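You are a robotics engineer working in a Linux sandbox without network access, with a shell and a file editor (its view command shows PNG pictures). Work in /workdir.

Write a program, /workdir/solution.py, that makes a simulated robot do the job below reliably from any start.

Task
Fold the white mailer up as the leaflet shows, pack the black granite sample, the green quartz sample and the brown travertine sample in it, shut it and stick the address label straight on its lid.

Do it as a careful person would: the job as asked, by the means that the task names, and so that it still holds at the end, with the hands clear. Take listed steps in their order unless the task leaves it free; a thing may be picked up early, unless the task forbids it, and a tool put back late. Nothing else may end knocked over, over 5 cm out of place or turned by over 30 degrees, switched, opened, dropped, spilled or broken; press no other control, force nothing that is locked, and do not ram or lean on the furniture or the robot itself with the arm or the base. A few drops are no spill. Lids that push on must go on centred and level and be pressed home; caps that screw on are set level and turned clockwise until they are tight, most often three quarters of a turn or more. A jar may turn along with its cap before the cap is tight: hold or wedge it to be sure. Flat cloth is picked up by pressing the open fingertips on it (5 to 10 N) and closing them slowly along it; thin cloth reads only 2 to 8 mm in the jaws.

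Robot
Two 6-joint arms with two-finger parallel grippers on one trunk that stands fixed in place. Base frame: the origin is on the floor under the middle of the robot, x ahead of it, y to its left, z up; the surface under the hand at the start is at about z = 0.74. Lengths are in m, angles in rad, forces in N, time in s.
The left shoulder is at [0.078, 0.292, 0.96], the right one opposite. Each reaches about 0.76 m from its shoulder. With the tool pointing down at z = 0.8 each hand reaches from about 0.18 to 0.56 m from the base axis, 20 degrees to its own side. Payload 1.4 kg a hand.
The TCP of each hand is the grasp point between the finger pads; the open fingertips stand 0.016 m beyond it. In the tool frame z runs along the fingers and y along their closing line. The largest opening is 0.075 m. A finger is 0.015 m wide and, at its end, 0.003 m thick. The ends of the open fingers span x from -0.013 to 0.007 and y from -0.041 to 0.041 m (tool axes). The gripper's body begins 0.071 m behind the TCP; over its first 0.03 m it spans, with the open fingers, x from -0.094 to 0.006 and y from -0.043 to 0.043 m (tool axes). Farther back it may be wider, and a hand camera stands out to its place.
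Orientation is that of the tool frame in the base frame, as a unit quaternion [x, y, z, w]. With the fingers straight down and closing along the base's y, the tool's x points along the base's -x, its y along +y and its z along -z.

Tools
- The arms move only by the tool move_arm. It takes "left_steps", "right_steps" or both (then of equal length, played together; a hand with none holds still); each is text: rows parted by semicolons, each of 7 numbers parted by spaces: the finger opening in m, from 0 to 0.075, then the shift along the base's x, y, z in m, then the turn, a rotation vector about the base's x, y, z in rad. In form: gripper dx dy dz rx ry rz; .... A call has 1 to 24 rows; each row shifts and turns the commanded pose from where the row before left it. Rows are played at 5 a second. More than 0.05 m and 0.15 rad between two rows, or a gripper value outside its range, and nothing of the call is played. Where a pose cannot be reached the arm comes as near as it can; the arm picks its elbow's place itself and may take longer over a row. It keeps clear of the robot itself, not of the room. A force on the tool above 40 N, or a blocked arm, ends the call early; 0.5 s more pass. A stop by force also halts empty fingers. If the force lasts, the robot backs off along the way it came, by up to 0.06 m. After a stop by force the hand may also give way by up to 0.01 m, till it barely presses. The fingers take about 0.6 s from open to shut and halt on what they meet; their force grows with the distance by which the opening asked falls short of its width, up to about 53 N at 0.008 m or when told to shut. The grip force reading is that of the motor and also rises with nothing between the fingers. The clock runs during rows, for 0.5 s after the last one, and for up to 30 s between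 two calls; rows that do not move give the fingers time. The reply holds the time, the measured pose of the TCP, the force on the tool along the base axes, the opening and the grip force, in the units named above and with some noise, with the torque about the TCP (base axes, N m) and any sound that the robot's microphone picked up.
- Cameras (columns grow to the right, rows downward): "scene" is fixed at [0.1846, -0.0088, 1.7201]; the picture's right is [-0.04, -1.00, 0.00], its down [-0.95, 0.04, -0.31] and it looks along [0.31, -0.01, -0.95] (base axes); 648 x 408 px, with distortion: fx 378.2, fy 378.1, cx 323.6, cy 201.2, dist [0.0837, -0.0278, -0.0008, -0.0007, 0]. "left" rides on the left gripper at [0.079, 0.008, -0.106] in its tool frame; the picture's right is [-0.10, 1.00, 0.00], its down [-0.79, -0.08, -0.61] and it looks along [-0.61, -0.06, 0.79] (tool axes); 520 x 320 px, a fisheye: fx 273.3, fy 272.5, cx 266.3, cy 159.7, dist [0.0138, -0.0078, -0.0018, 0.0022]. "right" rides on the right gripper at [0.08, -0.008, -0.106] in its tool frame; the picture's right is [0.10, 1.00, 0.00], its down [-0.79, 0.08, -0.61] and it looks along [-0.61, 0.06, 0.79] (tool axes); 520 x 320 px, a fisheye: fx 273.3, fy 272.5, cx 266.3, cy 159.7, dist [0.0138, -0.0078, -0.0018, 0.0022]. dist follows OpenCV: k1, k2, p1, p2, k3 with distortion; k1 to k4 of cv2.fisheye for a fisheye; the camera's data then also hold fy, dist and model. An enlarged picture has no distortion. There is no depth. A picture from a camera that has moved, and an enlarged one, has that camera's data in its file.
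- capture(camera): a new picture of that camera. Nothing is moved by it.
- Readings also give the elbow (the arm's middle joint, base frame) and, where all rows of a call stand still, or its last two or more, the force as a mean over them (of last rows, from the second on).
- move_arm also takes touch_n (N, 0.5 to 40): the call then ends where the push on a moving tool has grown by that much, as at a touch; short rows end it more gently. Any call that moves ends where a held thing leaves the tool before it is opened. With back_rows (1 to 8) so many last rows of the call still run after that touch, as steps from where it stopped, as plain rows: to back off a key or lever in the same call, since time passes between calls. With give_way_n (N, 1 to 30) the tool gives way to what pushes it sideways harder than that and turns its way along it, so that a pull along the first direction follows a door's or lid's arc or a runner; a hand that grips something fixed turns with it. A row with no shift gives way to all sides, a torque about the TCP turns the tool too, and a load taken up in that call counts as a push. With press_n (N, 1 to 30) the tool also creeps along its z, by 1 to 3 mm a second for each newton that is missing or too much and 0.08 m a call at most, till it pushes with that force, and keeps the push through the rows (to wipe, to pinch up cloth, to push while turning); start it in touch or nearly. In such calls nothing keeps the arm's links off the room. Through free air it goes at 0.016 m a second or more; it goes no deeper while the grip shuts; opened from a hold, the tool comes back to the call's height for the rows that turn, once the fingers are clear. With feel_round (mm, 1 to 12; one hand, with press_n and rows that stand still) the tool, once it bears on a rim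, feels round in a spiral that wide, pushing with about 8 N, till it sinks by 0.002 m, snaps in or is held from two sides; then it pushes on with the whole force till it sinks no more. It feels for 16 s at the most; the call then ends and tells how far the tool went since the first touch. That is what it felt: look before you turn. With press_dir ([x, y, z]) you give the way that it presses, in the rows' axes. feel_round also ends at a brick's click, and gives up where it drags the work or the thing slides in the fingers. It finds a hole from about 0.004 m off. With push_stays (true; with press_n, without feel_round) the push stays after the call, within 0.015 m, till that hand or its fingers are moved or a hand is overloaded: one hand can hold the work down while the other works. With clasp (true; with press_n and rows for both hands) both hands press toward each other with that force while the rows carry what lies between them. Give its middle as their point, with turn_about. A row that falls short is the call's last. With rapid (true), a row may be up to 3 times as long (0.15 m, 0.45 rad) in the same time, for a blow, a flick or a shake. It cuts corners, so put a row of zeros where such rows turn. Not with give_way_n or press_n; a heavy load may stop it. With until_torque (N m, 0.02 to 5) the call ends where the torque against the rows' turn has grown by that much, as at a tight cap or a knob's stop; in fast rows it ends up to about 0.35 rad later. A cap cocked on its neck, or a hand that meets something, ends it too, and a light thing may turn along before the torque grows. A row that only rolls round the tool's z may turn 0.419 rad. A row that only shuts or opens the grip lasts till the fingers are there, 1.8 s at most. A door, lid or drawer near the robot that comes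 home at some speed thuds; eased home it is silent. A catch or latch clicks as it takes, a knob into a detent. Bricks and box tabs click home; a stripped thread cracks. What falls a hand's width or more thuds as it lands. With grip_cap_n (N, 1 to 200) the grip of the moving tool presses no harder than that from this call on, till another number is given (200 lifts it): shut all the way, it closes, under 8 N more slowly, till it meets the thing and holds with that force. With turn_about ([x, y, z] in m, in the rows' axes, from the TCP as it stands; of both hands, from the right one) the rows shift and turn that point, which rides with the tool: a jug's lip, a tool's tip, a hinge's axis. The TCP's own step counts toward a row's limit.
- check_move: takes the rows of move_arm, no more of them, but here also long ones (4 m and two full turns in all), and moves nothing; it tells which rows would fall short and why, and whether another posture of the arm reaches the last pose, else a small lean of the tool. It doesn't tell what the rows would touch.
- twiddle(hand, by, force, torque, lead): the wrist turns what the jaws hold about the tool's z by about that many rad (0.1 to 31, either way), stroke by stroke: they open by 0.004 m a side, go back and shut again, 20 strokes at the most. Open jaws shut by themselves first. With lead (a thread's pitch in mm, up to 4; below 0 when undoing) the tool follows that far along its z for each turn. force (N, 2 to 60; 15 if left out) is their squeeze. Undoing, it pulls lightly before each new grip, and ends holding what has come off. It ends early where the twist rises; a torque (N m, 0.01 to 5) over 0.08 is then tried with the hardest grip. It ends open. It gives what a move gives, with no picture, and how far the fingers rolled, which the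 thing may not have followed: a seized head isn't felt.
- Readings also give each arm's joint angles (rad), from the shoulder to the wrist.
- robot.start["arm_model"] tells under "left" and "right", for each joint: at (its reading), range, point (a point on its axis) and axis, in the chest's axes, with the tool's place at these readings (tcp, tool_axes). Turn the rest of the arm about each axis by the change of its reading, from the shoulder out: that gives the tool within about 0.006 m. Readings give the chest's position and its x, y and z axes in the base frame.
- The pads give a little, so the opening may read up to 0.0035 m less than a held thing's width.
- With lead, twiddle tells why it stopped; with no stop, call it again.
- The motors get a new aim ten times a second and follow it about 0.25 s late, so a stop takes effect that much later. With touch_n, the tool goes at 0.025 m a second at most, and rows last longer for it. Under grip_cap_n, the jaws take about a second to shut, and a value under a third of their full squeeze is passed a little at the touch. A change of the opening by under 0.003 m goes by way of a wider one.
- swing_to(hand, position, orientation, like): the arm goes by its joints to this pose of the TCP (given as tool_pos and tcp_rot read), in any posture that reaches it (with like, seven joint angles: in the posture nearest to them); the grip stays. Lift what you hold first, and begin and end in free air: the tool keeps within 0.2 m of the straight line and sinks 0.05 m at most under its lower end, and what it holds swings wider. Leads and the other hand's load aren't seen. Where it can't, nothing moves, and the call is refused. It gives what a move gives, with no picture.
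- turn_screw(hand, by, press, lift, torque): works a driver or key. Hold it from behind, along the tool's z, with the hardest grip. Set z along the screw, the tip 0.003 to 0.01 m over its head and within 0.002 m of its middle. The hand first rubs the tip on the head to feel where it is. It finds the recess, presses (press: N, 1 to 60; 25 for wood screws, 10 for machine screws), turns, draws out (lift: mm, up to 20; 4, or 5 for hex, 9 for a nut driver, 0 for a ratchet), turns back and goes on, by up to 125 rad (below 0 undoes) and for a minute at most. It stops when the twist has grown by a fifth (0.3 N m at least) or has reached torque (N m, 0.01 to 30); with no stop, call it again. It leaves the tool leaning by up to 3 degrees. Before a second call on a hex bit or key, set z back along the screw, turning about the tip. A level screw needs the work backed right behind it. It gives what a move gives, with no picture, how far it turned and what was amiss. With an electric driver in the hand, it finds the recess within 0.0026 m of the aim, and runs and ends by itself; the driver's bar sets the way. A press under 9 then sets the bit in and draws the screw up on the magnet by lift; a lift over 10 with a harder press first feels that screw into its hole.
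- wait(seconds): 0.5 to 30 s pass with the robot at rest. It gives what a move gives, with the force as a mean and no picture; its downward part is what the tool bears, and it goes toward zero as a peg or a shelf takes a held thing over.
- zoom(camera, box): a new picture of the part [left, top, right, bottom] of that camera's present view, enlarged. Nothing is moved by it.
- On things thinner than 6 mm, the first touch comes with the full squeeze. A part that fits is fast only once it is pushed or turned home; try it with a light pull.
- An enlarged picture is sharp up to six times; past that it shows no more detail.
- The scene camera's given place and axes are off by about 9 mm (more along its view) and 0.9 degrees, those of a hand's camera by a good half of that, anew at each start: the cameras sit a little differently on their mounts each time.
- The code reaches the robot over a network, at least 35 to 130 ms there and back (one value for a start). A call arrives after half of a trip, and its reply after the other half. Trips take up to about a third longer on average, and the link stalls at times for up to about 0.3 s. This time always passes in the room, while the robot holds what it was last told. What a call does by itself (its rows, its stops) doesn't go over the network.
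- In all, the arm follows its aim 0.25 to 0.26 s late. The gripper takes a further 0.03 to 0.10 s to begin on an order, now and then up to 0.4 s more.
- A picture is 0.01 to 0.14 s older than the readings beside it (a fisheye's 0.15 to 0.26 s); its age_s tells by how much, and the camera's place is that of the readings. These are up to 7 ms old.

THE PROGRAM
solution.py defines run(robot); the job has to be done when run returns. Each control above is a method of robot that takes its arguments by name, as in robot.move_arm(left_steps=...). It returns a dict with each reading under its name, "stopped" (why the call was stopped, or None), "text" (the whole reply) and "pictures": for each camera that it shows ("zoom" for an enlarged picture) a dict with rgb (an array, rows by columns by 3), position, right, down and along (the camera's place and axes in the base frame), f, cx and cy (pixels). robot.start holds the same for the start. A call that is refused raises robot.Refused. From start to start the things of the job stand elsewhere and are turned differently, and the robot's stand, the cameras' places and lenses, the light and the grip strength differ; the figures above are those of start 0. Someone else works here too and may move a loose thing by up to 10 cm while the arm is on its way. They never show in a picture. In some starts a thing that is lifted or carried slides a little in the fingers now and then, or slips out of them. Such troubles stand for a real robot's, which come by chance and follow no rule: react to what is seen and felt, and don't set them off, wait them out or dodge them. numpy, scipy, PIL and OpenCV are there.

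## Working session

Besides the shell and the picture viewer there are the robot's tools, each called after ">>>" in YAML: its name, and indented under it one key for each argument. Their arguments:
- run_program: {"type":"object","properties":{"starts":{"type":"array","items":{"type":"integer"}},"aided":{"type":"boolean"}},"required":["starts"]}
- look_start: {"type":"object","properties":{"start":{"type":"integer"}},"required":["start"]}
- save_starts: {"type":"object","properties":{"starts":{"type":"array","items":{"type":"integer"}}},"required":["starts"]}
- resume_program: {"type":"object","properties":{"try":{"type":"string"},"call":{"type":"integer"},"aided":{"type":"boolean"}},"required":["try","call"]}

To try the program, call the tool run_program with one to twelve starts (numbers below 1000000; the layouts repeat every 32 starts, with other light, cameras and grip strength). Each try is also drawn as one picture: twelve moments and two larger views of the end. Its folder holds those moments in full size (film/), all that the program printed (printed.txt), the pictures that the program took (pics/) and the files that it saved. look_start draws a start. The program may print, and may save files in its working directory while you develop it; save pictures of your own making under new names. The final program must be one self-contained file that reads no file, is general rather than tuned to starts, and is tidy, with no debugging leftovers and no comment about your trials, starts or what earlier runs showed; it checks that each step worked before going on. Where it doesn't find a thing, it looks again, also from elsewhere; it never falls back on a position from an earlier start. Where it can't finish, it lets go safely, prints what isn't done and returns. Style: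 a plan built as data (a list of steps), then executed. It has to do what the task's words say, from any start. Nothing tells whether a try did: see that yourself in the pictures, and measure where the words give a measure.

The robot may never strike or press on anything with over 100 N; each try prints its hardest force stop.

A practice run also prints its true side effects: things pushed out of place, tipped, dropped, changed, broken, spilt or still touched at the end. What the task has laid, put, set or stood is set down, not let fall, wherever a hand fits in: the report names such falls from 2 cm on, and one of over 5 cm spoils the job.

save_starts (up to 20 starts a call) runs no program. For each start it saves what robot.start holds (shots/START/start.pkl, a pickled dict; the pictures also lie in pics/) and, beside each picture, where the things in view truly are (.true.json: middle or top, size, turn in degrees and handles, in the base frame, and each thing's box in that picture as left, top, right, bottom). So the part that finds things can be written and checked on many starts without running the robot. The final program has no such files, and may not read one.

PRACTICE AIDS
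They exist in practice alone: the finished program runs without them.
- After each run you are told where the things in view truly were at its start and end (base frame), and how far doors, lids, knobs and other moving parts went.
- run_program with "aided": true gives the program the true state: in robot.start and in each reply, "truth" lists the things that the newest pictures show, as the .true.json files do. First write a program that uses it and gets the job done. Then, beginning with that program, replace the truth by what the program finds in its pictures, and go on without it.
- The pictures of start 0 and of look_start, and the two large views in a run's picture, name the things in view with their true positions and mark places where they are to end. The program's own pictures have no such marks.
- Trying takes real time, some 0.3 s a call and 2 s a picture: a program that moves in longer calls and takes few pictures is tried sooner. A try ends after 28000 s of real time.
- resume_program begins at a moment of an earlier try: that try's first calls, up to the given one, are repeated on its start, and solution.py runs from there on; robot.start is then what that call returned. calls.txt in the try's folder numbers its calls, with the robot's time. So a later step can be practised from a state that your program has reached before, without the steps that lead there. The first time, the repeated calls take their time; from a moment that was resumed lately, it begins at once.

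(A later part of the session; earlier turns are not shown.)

```bash
cd /workdir; wc -l src/* dev/*.py | tail -80
```

```text
   214 src/a_geom.py
   268 src/b_arms.py
   382 src/c_eyes.py
   111 src/d_things.py
   118 src/e_ways.py
   135 dev/a_old.py
    65 dev/aid.py
   134 dev/b_old.py
    34 dev/cal.py
    42 dev/cal2.py
    22 dev/cal3.py
    26 dev/cal4.py
    30 dev/e1.py
   113 dev/fast.py
    24 dev/fit.py
    25 dev/gather.py
    43 dev/geo.py
    25 dev/kin.py
    21 dev/lay.py
    67 dev/lib0.py
    17 dev/map.py
    29 dev/mon.py
     7 dev/n.py
    23 dev/ov.py
    89 dev/plan.py
    36 dev/s025.py
    36 dev/s027.py
    13 dev/s030.py
    25 dev/s032.py
    38 dev/s034.py
    17 dev/s040.py
    29 dev/s042.py
    35 dev/s044.py
    26 dev/s047.py
    27 dev/s051.py
     8 dev/s055.py
    33 dev/s056.py
    24 dev/s059.py
    58 dev/s064.py
    20 dev/s067.py
    45 dev/s068.py
    29 dev/s071.py
    55 dev/s074.py
    13 dev/s075.py
    34 dev/s076.py
    28 dev/s079.py
    14 dev/s081.py
    14 dev/s083.py
     1 dev/see.py
    10 dev/t1.py
    13 dev/vt.py
    35 dev/xp.py
  2780 total
```

```bash
cd /workdir; cat src/a_geom.py src/b_arms.py
```

```text
"""Folds the mailer, packs the three stone samples, shuts the lid and sticks the label on.

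Lengths are in mm and angles in degrees; poses are 4 x 4 matrices.  A hand's pose is that of
the point between its fingertips.  The mailer's frame has u to the right and v toward the lid.
"""
import re

import cv2
import numpy as np
from scipy import ndimage, optimize
from scipy.spatial import cKDTree
from scipy.spatial.transform import Rotation

L, R = "left", "right"
SIDE = {L: -1, R: 1}
OTHER = {L: R, R: L}
EX, EY, UP = np.eye(3)
TABLE = 740.0
CARD = 3.0
TIP = 16.0
WIDE = 75.0


# ---------------------------------------------------------------- geometry

def unit(v):
    v = np.asarray(v, float)
    return v / np.linalg.norm(v)


def shift(*d):
    T = np.eye(4)
    T[:3, 3] = d[0] if len(d) == 1 else d
    return T


def spun(vector, about=(0, 0, 0)):
    """The turn by a rotation vector about a point."""
    T = np.eye(4)
    T[:3, :3] = cv2.Rodrigues(np.radians(np.array(vector, float)))[0]
    T[:3, 3] = about - T[:3, :3] @ about
    return T


def turn(axis, angle, about=(0, 0, 0)):
    return spun(unit(axis) * angle, about)


def nudge(six, about=(0, 0, 0)):
    return shift(six[:3]) @ spun(six[3:], about)


def frame(at, z, y):
    z = unit(z)
    y = unit(y - z * np.dot(y, z))
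    T = shift(at)
    T[:3, :3] = np.column_stack([np.cross(y, z), y, z])
    return T


def inverse(T):
    return np.linalg.inv(T)


def apply(T, points):
    return np.asarray(points, float) @ T[:3, :3].T + T[:3, 3]


def rotvec(T):
    return np.degrees(Rotation.from_matrix(T[:3, :3]).as_rotvec())


def heading(angle):
    return np.array([np.cos(np.radians(angle)), np.sin(np.radians(angle)), 0.0])


def yaw_of(T):
    return np.degrees(np.arctan2(T[1, 0], T[0, 0]))


def wrap(angle, period=360.0):
    return (angle + period / 2) % period - period / 2


def lying(x, y, yaw, z=TABLE + CARD / 2):
    return shift(x, y, z) @ turn(UP, yaw)


def posed(x, y, z, yaw, pitch=0, roll=0):
    return lying(x, y, yaw, z) @ turn(EX, pitch) @ turn(EY, roll)


def between(A, B):
    """The shift and the rotation vector that lead from one pose to another."""
    return np.r_[(B - A)[:3, 3], rotvec(B @ inverse(A))]


def blend(A, B, share):
    return nudge(between(A, B) * share, A[:3, 3]) @ A


def sided(hand, T):
    """A pose given for the right hand in the mailer's frame, mirrored if it is for the left."""
    return T if hand == R else np.diag([-1, 1, 1, 1.0]) @ T @ np.diag([1, -1, 1, 1.0])


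def tool(at, out, ahead, spin):
    """A right hand that leans outward and toward +v; at spin 0 its jaws close along u, at 90 along v."""
    z = -unit([np.tan(np.radians(out)), np.tan(np.radians(ahead)), 1])
    return frame(at, z, np.cross(z, heading(spin - 90)))


def along_outline(outline, step):
    corners = np.array(outline, float)
    points = [np.linspace(a, b, max(1, int(np.linalg.norm(b - a) / step)), endpoint=False)
              for a, b in zip(corners, np.roll(corners, -1, 0))]
    return np.pad(np.vstack(points), ((0, 0), (0, 1)))


def inside(outline, points, rim=0.0):
    """Which points lie within a convex outline that runs anticlockwise."""
    corners = np.array(outline, float)
    sides = np.roll(corners, -1, 0) - corners
    normals = np.c_[sides[:, 1], -sides[:, 0]] / np.linalg.norm(sides, axis=1)[:, None]
    return (points[..., :2] @ normals.T - (corners * normals).sum(1)).max(-1) < rim


def over_outline(outline, step):
    low, high = np.min(outline, 0), np.max(outline, 0)
    grid = np.mgrid[low[0]:high[0]:step, low[1]:high[1]:step, :1].reshape(3, -1).T
    return np.vstack([grid[inside(outline, grid, -2)], along_outline(outline, step)])


def rectangle(a, b):
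    return [(a / 2, -b / 2), (a / 2, b / 2), (-a / 2, b / 2), (-a / 2, -b / 2)]


def block_points(T, size):
    """Points on the top and the sides of a block, whose pose is that of the middle of its foot."""
    outline = rectangle(*size[:2])
    rings = [along_outline(outline, 10) + (0, 0, z) for z in np.arange(0, size[2], 10)]
    return apply(T, np.vstack(rings + [over_outline(outline, 10) + (0, 0, size[2])]))


# ---------------------------------------------------------------- the mailer

def blank():
    """The panels of the flat blank: name -> (parent, point on the crease, way out, outline)."""
    def both(half):
        return half + [(-u, v) for u, v in half[::-1]]

    panels = {
        "base": (None, None, None, both([(83.2, -54), (83.2, 54)])),
        "front": ("base", (0, -54), (0, -1), both([(80.3, -128.5), (80.3, -54)])),
        "back": ("base", (0, 54), (0, 1), both([(80.3, 54), (80.3, 128.5)])),
        "lid": ("back", (0, 128.5), (0, 1), both([(72.3, 128.5), (72.3, 233)])),
        "flap": ("lid", (0, 233), (0, 1), both([(67.3, 233), (67.3, 280), (64.6, 290.1), (56.4, 298.3), (46.3, 301)])),
    }
    ear = [(80, 57), (129.3, 57), (129.3, 110.5), (104.5, 125), (80, 126)]
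    wing = [(72.3, 130.3), (96, 136.6), (114, 149), (137.5, 175.5), (137.5, 203), (72.3, 225.5)]
    for side, s in SIDE.items():
        for name, parent, at, outline in (
                ("outer", "base", 83.2, [(83.2, -55.2), (158.2, -55.2), (158.2, 55.2), (83.2, 55.2)]),
                ("top", side + " outer", 158.2, [(158.2, -51), (165, -51), (165, 51), (158.2, 51)]),
                ("inner", side + " top", 165, [(165, -51), (237.3, -48), (237.3, 48), (165, 51)]),
                ("back ear", "back", 80, ear),
                ("front ear", "front", 80, [(u, -v) for u, v in ear[::-1]]),
                ("wing", "lid", 72.3, wing)):
            panels[side + " " + name] = (parent, (s * at, 0), (s, 0), [(s * u, v) for u, v in outline[::s]])
    return panels


PANELS = blank()
CREASES = list(PANELS)[1:]
PANEL_POINTS = {name: over_outline(panel[3], 10) for name, panel in PANELS.items()}


def hangs_on(name, crease):
    return name is not None and (name == crease or hangs_on(PANELS[name][0], crease))


class Mailer:
    """The pose of the mailer's base and the angle of each crease."""

    def __init__(self, pose, angles=None):
        self.pose = pose
        self.angles = {**dict.fromkeys(CREASES, 0.0), **(angles or {})}
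        self.known = {"base": pose}

    def bent(self, angles):
        return Mailer(self.pose, {**self.angles, **angles})

    def at(self, pose):
        return Mailer(pose, self.angles)

    def panel(self, name):
        """The transform from the flat blank to where this panel is."""
        if name not in self.known:
            parent, point, out, _ = PANELS[name]
            self.known[name] = self.panel(parent) @ turn((out[1], -out[0], 0), self.angles[name], (*point, 0))
        return self.known[name]

    def faces(self):
        return [apply(self.panel(name), np.pad(panel[3], ((0, 0), (0, 1)))) for name, panel in PANELS.items()]

    def point(self, name, u, v, w=0.0):
        return apply(self.panel(name), (u, v, w))

    def grip(self, name, u, v, way, flip=1):
        """A hand with the panel between its fingers, which point along `way` in the flat blank."""
        return self.panel(name) @ frame((u, v, 0), heading(way), flip * UP)

    def points(self, without=()):
        return np.vstack([apply(self.panel(name), P) for name, P in PANEL_POINTS.items() if name not in without])


# ---------------------------------------------------------------- the arms

SHOULDER = {L: np.array([60.0, 300, 960]), R: np.array([60.0, -300, 960])}
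UPPER_ARM, FOREARM, WRIST_LINK = 264.0, np.array([245.0, 60.0]), 74.0
WRIST = np.array([-44.0, 0, -182.3])
JOINT_MIDDLE, JOINT_SWAY = np.array([0, 15, 88.5, 0, 0, 0]), np.array([170, 103, 86.5, 88, 88, 118])
CHEST_X, CHEST_Z = 168.0, 875.0

# Balls that cover a finger (y from its inner face), the rest of the hand and the arm's links.
FINGER_BALLS = np.array([(0, 1, -5, 6), (-2, 3, -16, 8), (-14, 3, -16, 7), (-4, 5, -30, 10), (-26, 5, -30, 10), (-8, 9, -46, 14),
                         (-42, 9, -46, 14), (-10, 13, -62, 16), (-44, 13, -62, 16), (-78, 13, -64, 16)], float)
HAND_BALLS = np.array([(x, y, -92, 24) for x in (-18, -44, -70) for y in (-22, 22)]
                      + [(20, 0, -135, 15), (52, 0, -135, 15), (86, 0, -131, 22), (-44, 0, -130, 36), (-44, 0, -160, 36)], float)
LINK_RADII = np.array([35, 35, 34, 36] + [41] * 6 + [43] * 2, float)
RADII = np.r_[FINGER_BALLS[:, 3], FINGER_BALLS[:, 3], HAND_BALLS[:, 3], LINK_RADII]
FINGERS = 2 * len(FINGER_BALLS)
GUARD = np.where(np.arange(len(RADII)) >= len(RADII) - len(LINK_RADII) - 2, 12.0, 0.0)


class Trouble(Exception):
    """A step did not work out."""


def joints_for(hand, T):
    """The arm's joint angles (rad) for hand poses, and how many degrees they keep from their ends."""
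    wrist = T[..., :3, :3] @ WRIST + T[..., :3, 3] - SHOULDER[hand]
    swing = np.arctan2(wrist[..., 1], wrist[..., 0])
    out = np.stack([np.cos(swing), np.sin(swing), 0 * swing], -1)
    x, z = T[..., :3, 0], T[..., :3, 2]
    sideways = np.arcsin(np.clip(np.sum(z * np.cross(UP, out), -1), -1, 1))
    pitch = np.arctan2(-z[..., 2], np.sum(z * out, -1))
    top = np.sin(pitch)[..., None] * out + np.cos(pitch)[..., None] * UP
    roll = np.arctan2(np.sum(np.cross(x, top) * z, -1), -np.sum(x * top, -1))
    radius = np.sum(wrist * out, -1)
    far, high = radius - 20 - WRIST_LINK * np.cos(pitch), wrist[..., 2] + WRIST_LINK * np.sin(pitch)
    span, lower = np.hypot(far, high), np.linalg.norm(FOREARM)
    lift = np.arctan2(far, high) - np.arccos(np.clip((UPPER_ARM ** 2 + span ** 2 - lower ** 2) / (2 * UPPER_ARM * span), -1, 1))
    slope = np.arctan2(UPPER_ARM * np.cos(lift) - high, far - UPPER_ARM * np.sin(lift)) + np.arctan2(FOREARM[1], FOREARM[0])
    q = np.stack([swing, lift, slope - lift + np.pi / 2, pitch - slope, sideways, roll], -1)
    spare = (JOINT_SWAY - np.abs(np.degrees(q) - JOINT_MIDDLE)).min(-1)
    return q, np.minimum(spare, np.minimum(UPPER_ARM + lower - 8 - span, radius - 110) / 2)


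def arm_at(hand, q):
    """The hand's poses for joint angles, and the middles of the balls that cover the links."""
    q = np.moveaxis(q, -1, 0)[..., None]
    out = np.cos(q[0]) * EX + np.sin(q[0]) * EY

    def axes(slope):
        return np.cos(slope) * out - np.sin(slope) * UP, np.sin(slope) * out + np.cos(slope) * UP

    slope = q[1] + q[2] - np.pi / 2
    along, top = axes(slope + q[3])
    shoulder = SHOULDER[hand] + 20 * out
    elbow = shoulder + UPPER_ARM * axes(q[1])[1]
    knuckle = elbow + FOREARM[0] * axes(slope)[0] + FOREARM[1] * axes(slope)[1]
    wrist = knuckle + WRIST_LINK * along
    z = np.cos(q[4]) * along + np.sin(q[4]) * np.cross(UP, out)
    x = np.sin(q[5]) * np.cross(top, z) - np.cos(q[5]) * top
    T = np.zeros(x.shape[:-1] + (4, 4))
    T[..., :3, :] = np.stack([x, np.cross(z, x), z, wrist - WRIST[0] * x - WRIST[2] * z], -1)
    T[..., 3, 3] = 1
    links = [wrist, wrist + 40 * top, (wrist + knuckle) / 2, knuckle] + [elbow + (knuckle - elbow) * t for t in np.arange(6) / 6]
    return T, np.stack(links + [shoulder + (elbow - shoulder) * t for t in (0.4, 0.7)], -2)


def joints_moved(hand, T, offsets):
    q = joints_for(hand, T)[0]
    return arm_at(hand, q + np.radians(offsets))[0] @ inverse(arm_at(hand, q)[0]) @ T


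def truly(hand, T, errors):
    """Where a hand is that reads as T, given the errors of the arm's joints and of its foot."""
    return nudge(errors[6:], SHOULDER[hand]) @ joints_moved(hand, T, errors[:6])


def as_read(hand, T, errors):
    return joints_moved(hand, inverse(nudge(errors[6:], SHOULDER[hand])) @ T, -errors[:6])


def balls_at(hand, q, gap):
    T, links = arm_at(hand, q)
    finger = FINGER_BALLS[:, :3] + (0, gap / 2, 0)
    local = np.vstack([finger, finger * (1, -1, 1), HAND_BALLS[:, :3]])
    return np.concatenate([local @ np.swapaxes(T[..., :3, :3], -1, -2) + T[..., None, :3, 3], links], -2)


class Room:
    """What an arm has to keep clear of: the table, the chest, points on things and the other arm."""

    def __init__(self, points, other=None):
        self.tree = cKDTree(points)
        self.other = other

    def clearance(self, balls):
        """The free space round each ball."""
        fixed = np.minimum(balls[..., 2] - TABLE, np.maximum(balls[..., 0] - CHEST_X, balls[..., 2] - CHEST_Z) + RADII / 3)
        free = np.minimum(fixed, self.tree.query(balls, distance_upper_bound=90)[0])
        if self.other is not None:
            squares = (balls ** 2).sum(-1)[..., None] + (self.other ** 2).sum(-1) - 2 * balls @ self.other.T
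            free = np.minimum(free, (np.sqrt(np.abs(squares)) - RADII - GUARD).min(-1) - GUARD)
        return free - RADII

    def route(self, hand, start, goal, gap):
        """Joint angles to go through, bent away from all that is near the straight way."""
        def ways(bends, count):
            t = np.linspace(0, 1, count)[:, None]
            shapes = np.stack([np.interp(t[:, 0], np.linspace(0, 1, 5), row) for row in np.eye(5)[1:4]], 1)
            q = start + t * (goal - start) + shapes @ bends
            limit = np.maximum(np.radians(JOINT_SWAY - 4), np.abs(start + t * (goal - start) - np.radians(JOINT_MIDDLE)))
            return np.radians(JOINT_MIDDLE) + np.clip(q - np.radians(JOINT_MIDDLE), -limit, limit)

        def judge(bends, count):
            balls = balls_at(hand, ways(bends, count), gap)
            free = self.clearance(balls).min(-1)
            steps = np.linalg.norm(np.diff(balls[..., :-len(LINK_RADII), :], axis=-3), axis=-1).max(-1)
            danger = np.exp(np.minimum((24 - np.minimum(free[..., 1:], free[..., :-1] + steps) + steps / 4) / 5, 12))
            return (steps * (1 + danger)).sum(-1), free, steps.sum(-1)

        rng = np.random.default_rng(0)
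        best = np.zeros((3, 6))
        count = int(np.clip(judge(best, 12)[2] / 12, 8, 48))
        cost, free, _ = judge(best, count)
        wanted = min(22, free[0] - 3, free[-1] - 3)
        straight = free.min() >= wanted and (np.mean(free > 20) > 0.6 or count < 12)
        for spread in () if straight else (0.1, 0.3, 0.15, 0.5, 0.2, 0.1, 0.35, 0.15, 0.08, 0.1, 0.05, 0.05):
            noise = (rng.normal(size=(40, 1, 6)) * [[0.7], [1], [0.7]] + rng.normal(size=(40, 3, 6)) / 2) * [0.5, 0.7, 0.7, 1, 1, 1]
            tries = best * rng.uniform(0.6, 1.05, (40, 1, 1)) + spread * noise
            costs, frees, _ = judge(tries, count)
            if costs.min() < cost:
                best, cost, free = tries[costs.argmin()], costs.min(), frees[costs.argmin()]
        if free.min() < min(wanted, 4) - 3:
            raise Trouble("the %s hand has no free way" % hand)
        return ways(best, 13 if best.any() else 2 + int(np.abs(goal - start).max() / 0.25))[1:]


class Arms:
    """Moves the hands through poses and keeps track of what they were last told."""

    def __init__(self, robot):
        self.robot = robot
        self.reply = robot.start
        self.heard = ""
        self.carrying = False
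        self.errors = {hand: np.zeros(12) for hand in SIDE}
        self.aim = {hand: self.pose(hand) for hand in SIDE}
        self.gap = {hand: min(WIDE, self.opening(hand)) for hand in SIDE}

    def pose(self, hand):
        T = shift(1000 * np.array(self.reply[hand + "_tool_pos"]))
        T[:3, :3] = Rotation.from_quat(self.reply[hand + "_tcp_rot"]).as_matrix()
        return truly(hand, T @ shift(0, 0, TIP), self.errors[hand])

    def correct(self, hand, errors):
        self.aim[hand] = truly(hand, as_read(hand, self.aim[hand], self.errors[hand]), errors)
        self.errors[hand] = errors.copy()

    def opening(self, hand):
        return 1000 * self.reply[hand + "_opening"]

    def force(self, hand):
        return np.array(self.reply[hand + "_wrist_force"])

    def balls(self, hand):
        return balls_at(hand, joints_for(hand, self.pose(hand))[0], self.gap[hand])

    def _rows(self, paths, gaps, step):
        """The rows of move_arm for these poses, and for each row the number of the pose it leads to."""
        rows, leads_to = {hand: [] for hand in paths}, []
        for i in range(len(next(iter(paths.values())))):
            legs = {}
            for hand, poses in paths.items():
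                a, b = (as_read(hand, T, self.errors[hand]) @ shift(0, 0, -TIP) for T in (poses[i - 1] if i else self.aim[hand], poses[i]))
                legs[hand] = np.r_[(b - a)[:3, 3] / 1000, np.radians(rotvec(b @ inverse(a)))]
            size = max(max(np.linalg.norm(leg[:3]) * 1000, np.linalg.norm(leg[3:]) * 220) for leg in legs.values())
            count = max(1, int(np.ceil(size / step)))
            leads_to += [i] * count
            for hand, leg in legs.items():
                rows[hand] += [" ".join("%.6f" % x for x in (gaps[hand][i] / 1000, *leg / count))] * count
        return rows, leads_to

    def move(self, paths, gaps=None, step=30, **options):
        """Runs the hands through their lists of poses; True where a touch ended it."""
        gaps = {hand: np.broadcast_to((gaps or {}).get(hand, self.gap[hand]), len(poses)) for hand, poses in paths.items()}
        rows, leads_to = self._rows(paths, gaps, step)
        self.gap.update({hand: gaps[hand][-1] for hand in paths})
        fell_short = False
        for first in range(0, len(leads_to), 24):
            self.reply = self.robot.move_arm(**{hand + "_steps": ";".join(rows[hand][first:first + 24]) for hand in rows}, **options)
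            self.heard += self.reply["text"]
            why = self.reply["stopped"]
            misses = re.findall(r"short by ([\d.]+) m and ([\d.]+) rad", self.reply["text"])
            fell_short = fell_short or bool(misses)
            out_of_reach = any(float(far) > 0.02 or float(angle) > 0.2 for far, angle in misses)
            if why or out_of_reach:
                self.unload(*paths)
                if why and "left the tool" in why and not self.carrying:
                    row = re.search(r"row (\d+)", why)
                    rest = leads_to[min(first + (int(row.group(1)) if row else 1), len(leads_to)) - 1]
                    return self.move({hand: paths[hand][rest:] for hand in paths}, {hand: gaps[hand][rest:] for hand in paths}, step, **options)
                if out_of_reach or "touch_n" not in options:
                    raise Trouble(why or "a pose is out of reach")
                return True
        self.aim.update({hand: self.pose(hand) if fell_short else poses[-1] for hand, poses in paths.items()})
        return False

    def follow(self, paths, gaps=None, slack=15, step=10, **options):
        """Like move, but at each pose makes up for what the soft joints fall short, by `slack` at most."""
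        lead = {hand: np.zeros((2, 3)) for hand in paths}
        for i in range(len(next(iter(paths.values())))):
            for _ in range(3):
                self.move({hand: [poses[i]] for hand, poses in paths.items()}, gaps and {hand: gaps[hand][i] for hand in gaps}, step, **options)
                most = 0
                for hand, poses in paths.items():
                    now = self.pose(hand)
                    wish = lead[hand] + [(poses[i] - now)[:3, 3], 3 * rotvec(poses[i] @ inverse(now))]
                    more = wish * np.minimum(1, slack / (np.linalg.norm(wish, axis=1, keepdims=True) + 1e-9)) - lead[hand]
                    lead[hand] += more
                    self.aim[hand] = shift(-more[0]) @ turn(more[1] + 1e-9, -np.linalg.norm(more[1]) / 3, poses[i][:3, 3]) @ self.aim[hand]
                    most = max(most, np.linalg.norm(more[0]))
                if most < 2.5:
                    break

    def go(self, hand, *poses, gap=None, **options):
        return self.move({hand: poses}, None if gap is None else {hand: gap}, **options)

    def back_off(self, hand, distance, **options):
        self.go(hand, self.aim[hand] @ shift(0, 0, -distance), **options)

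    def lift(self, hand, height, **options):
        return self.go(hand, shift(0, 0, height) @ self.aim[hand], **options)

    def travel(self, hand, T, things, gap=None):
        """Goes through free air, round the things and the other arm."""
        gap = self.gap[hand] if gap is None else gap
        goal, spare = joints_for(hand, T)
        if spare < -3:
            raise Trouble("the %s hand cannot take a pose" % hand)
        self.unload(hand)
        way = Room(things, self.balls(OTHER[hand])).route(hand, joints_for(hand, self.aim[hand])[0], goal, max(gap, self.gap[hand]))
        self.go(hand, *arm_at(hand, way)[0], gap=gap)

    def jaws(self, hand, gap, **options):
        self.go(hand, *[self.aim[hand]] * 3, gap=gap, **options)

    def settle(self, goals):
        """Makes up for what the soft joints fall short of the goals."""
        self.unload(*goals)
        self.move({hand: [T] for hand, T in goals.items()})

    def unload(self, *hands):
        """Takes the places of hands that bear nothing as what they were told."""
        self.aim.update({hand: self.pose(hand) for hand in hands})

    def touch(self, hand, depth, force=7):
        """Lowers a hand till it meets something."""
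        return self.lift(hand, -depth, touch_n=force)

    def press(self, hand, force):
        """Lets a hand that touches something bear down on it from now on."""
        self.go(hand, *[self.aim[hand]] * 8, press_n=force, press_dir=[0, 0, -1], push_stays=True)
        self.unload(hand)

    def wait(self, seconds):
        self.reply = self.robot.wait(seconds=seconds)
        self.heard += self.reply["text"]
```

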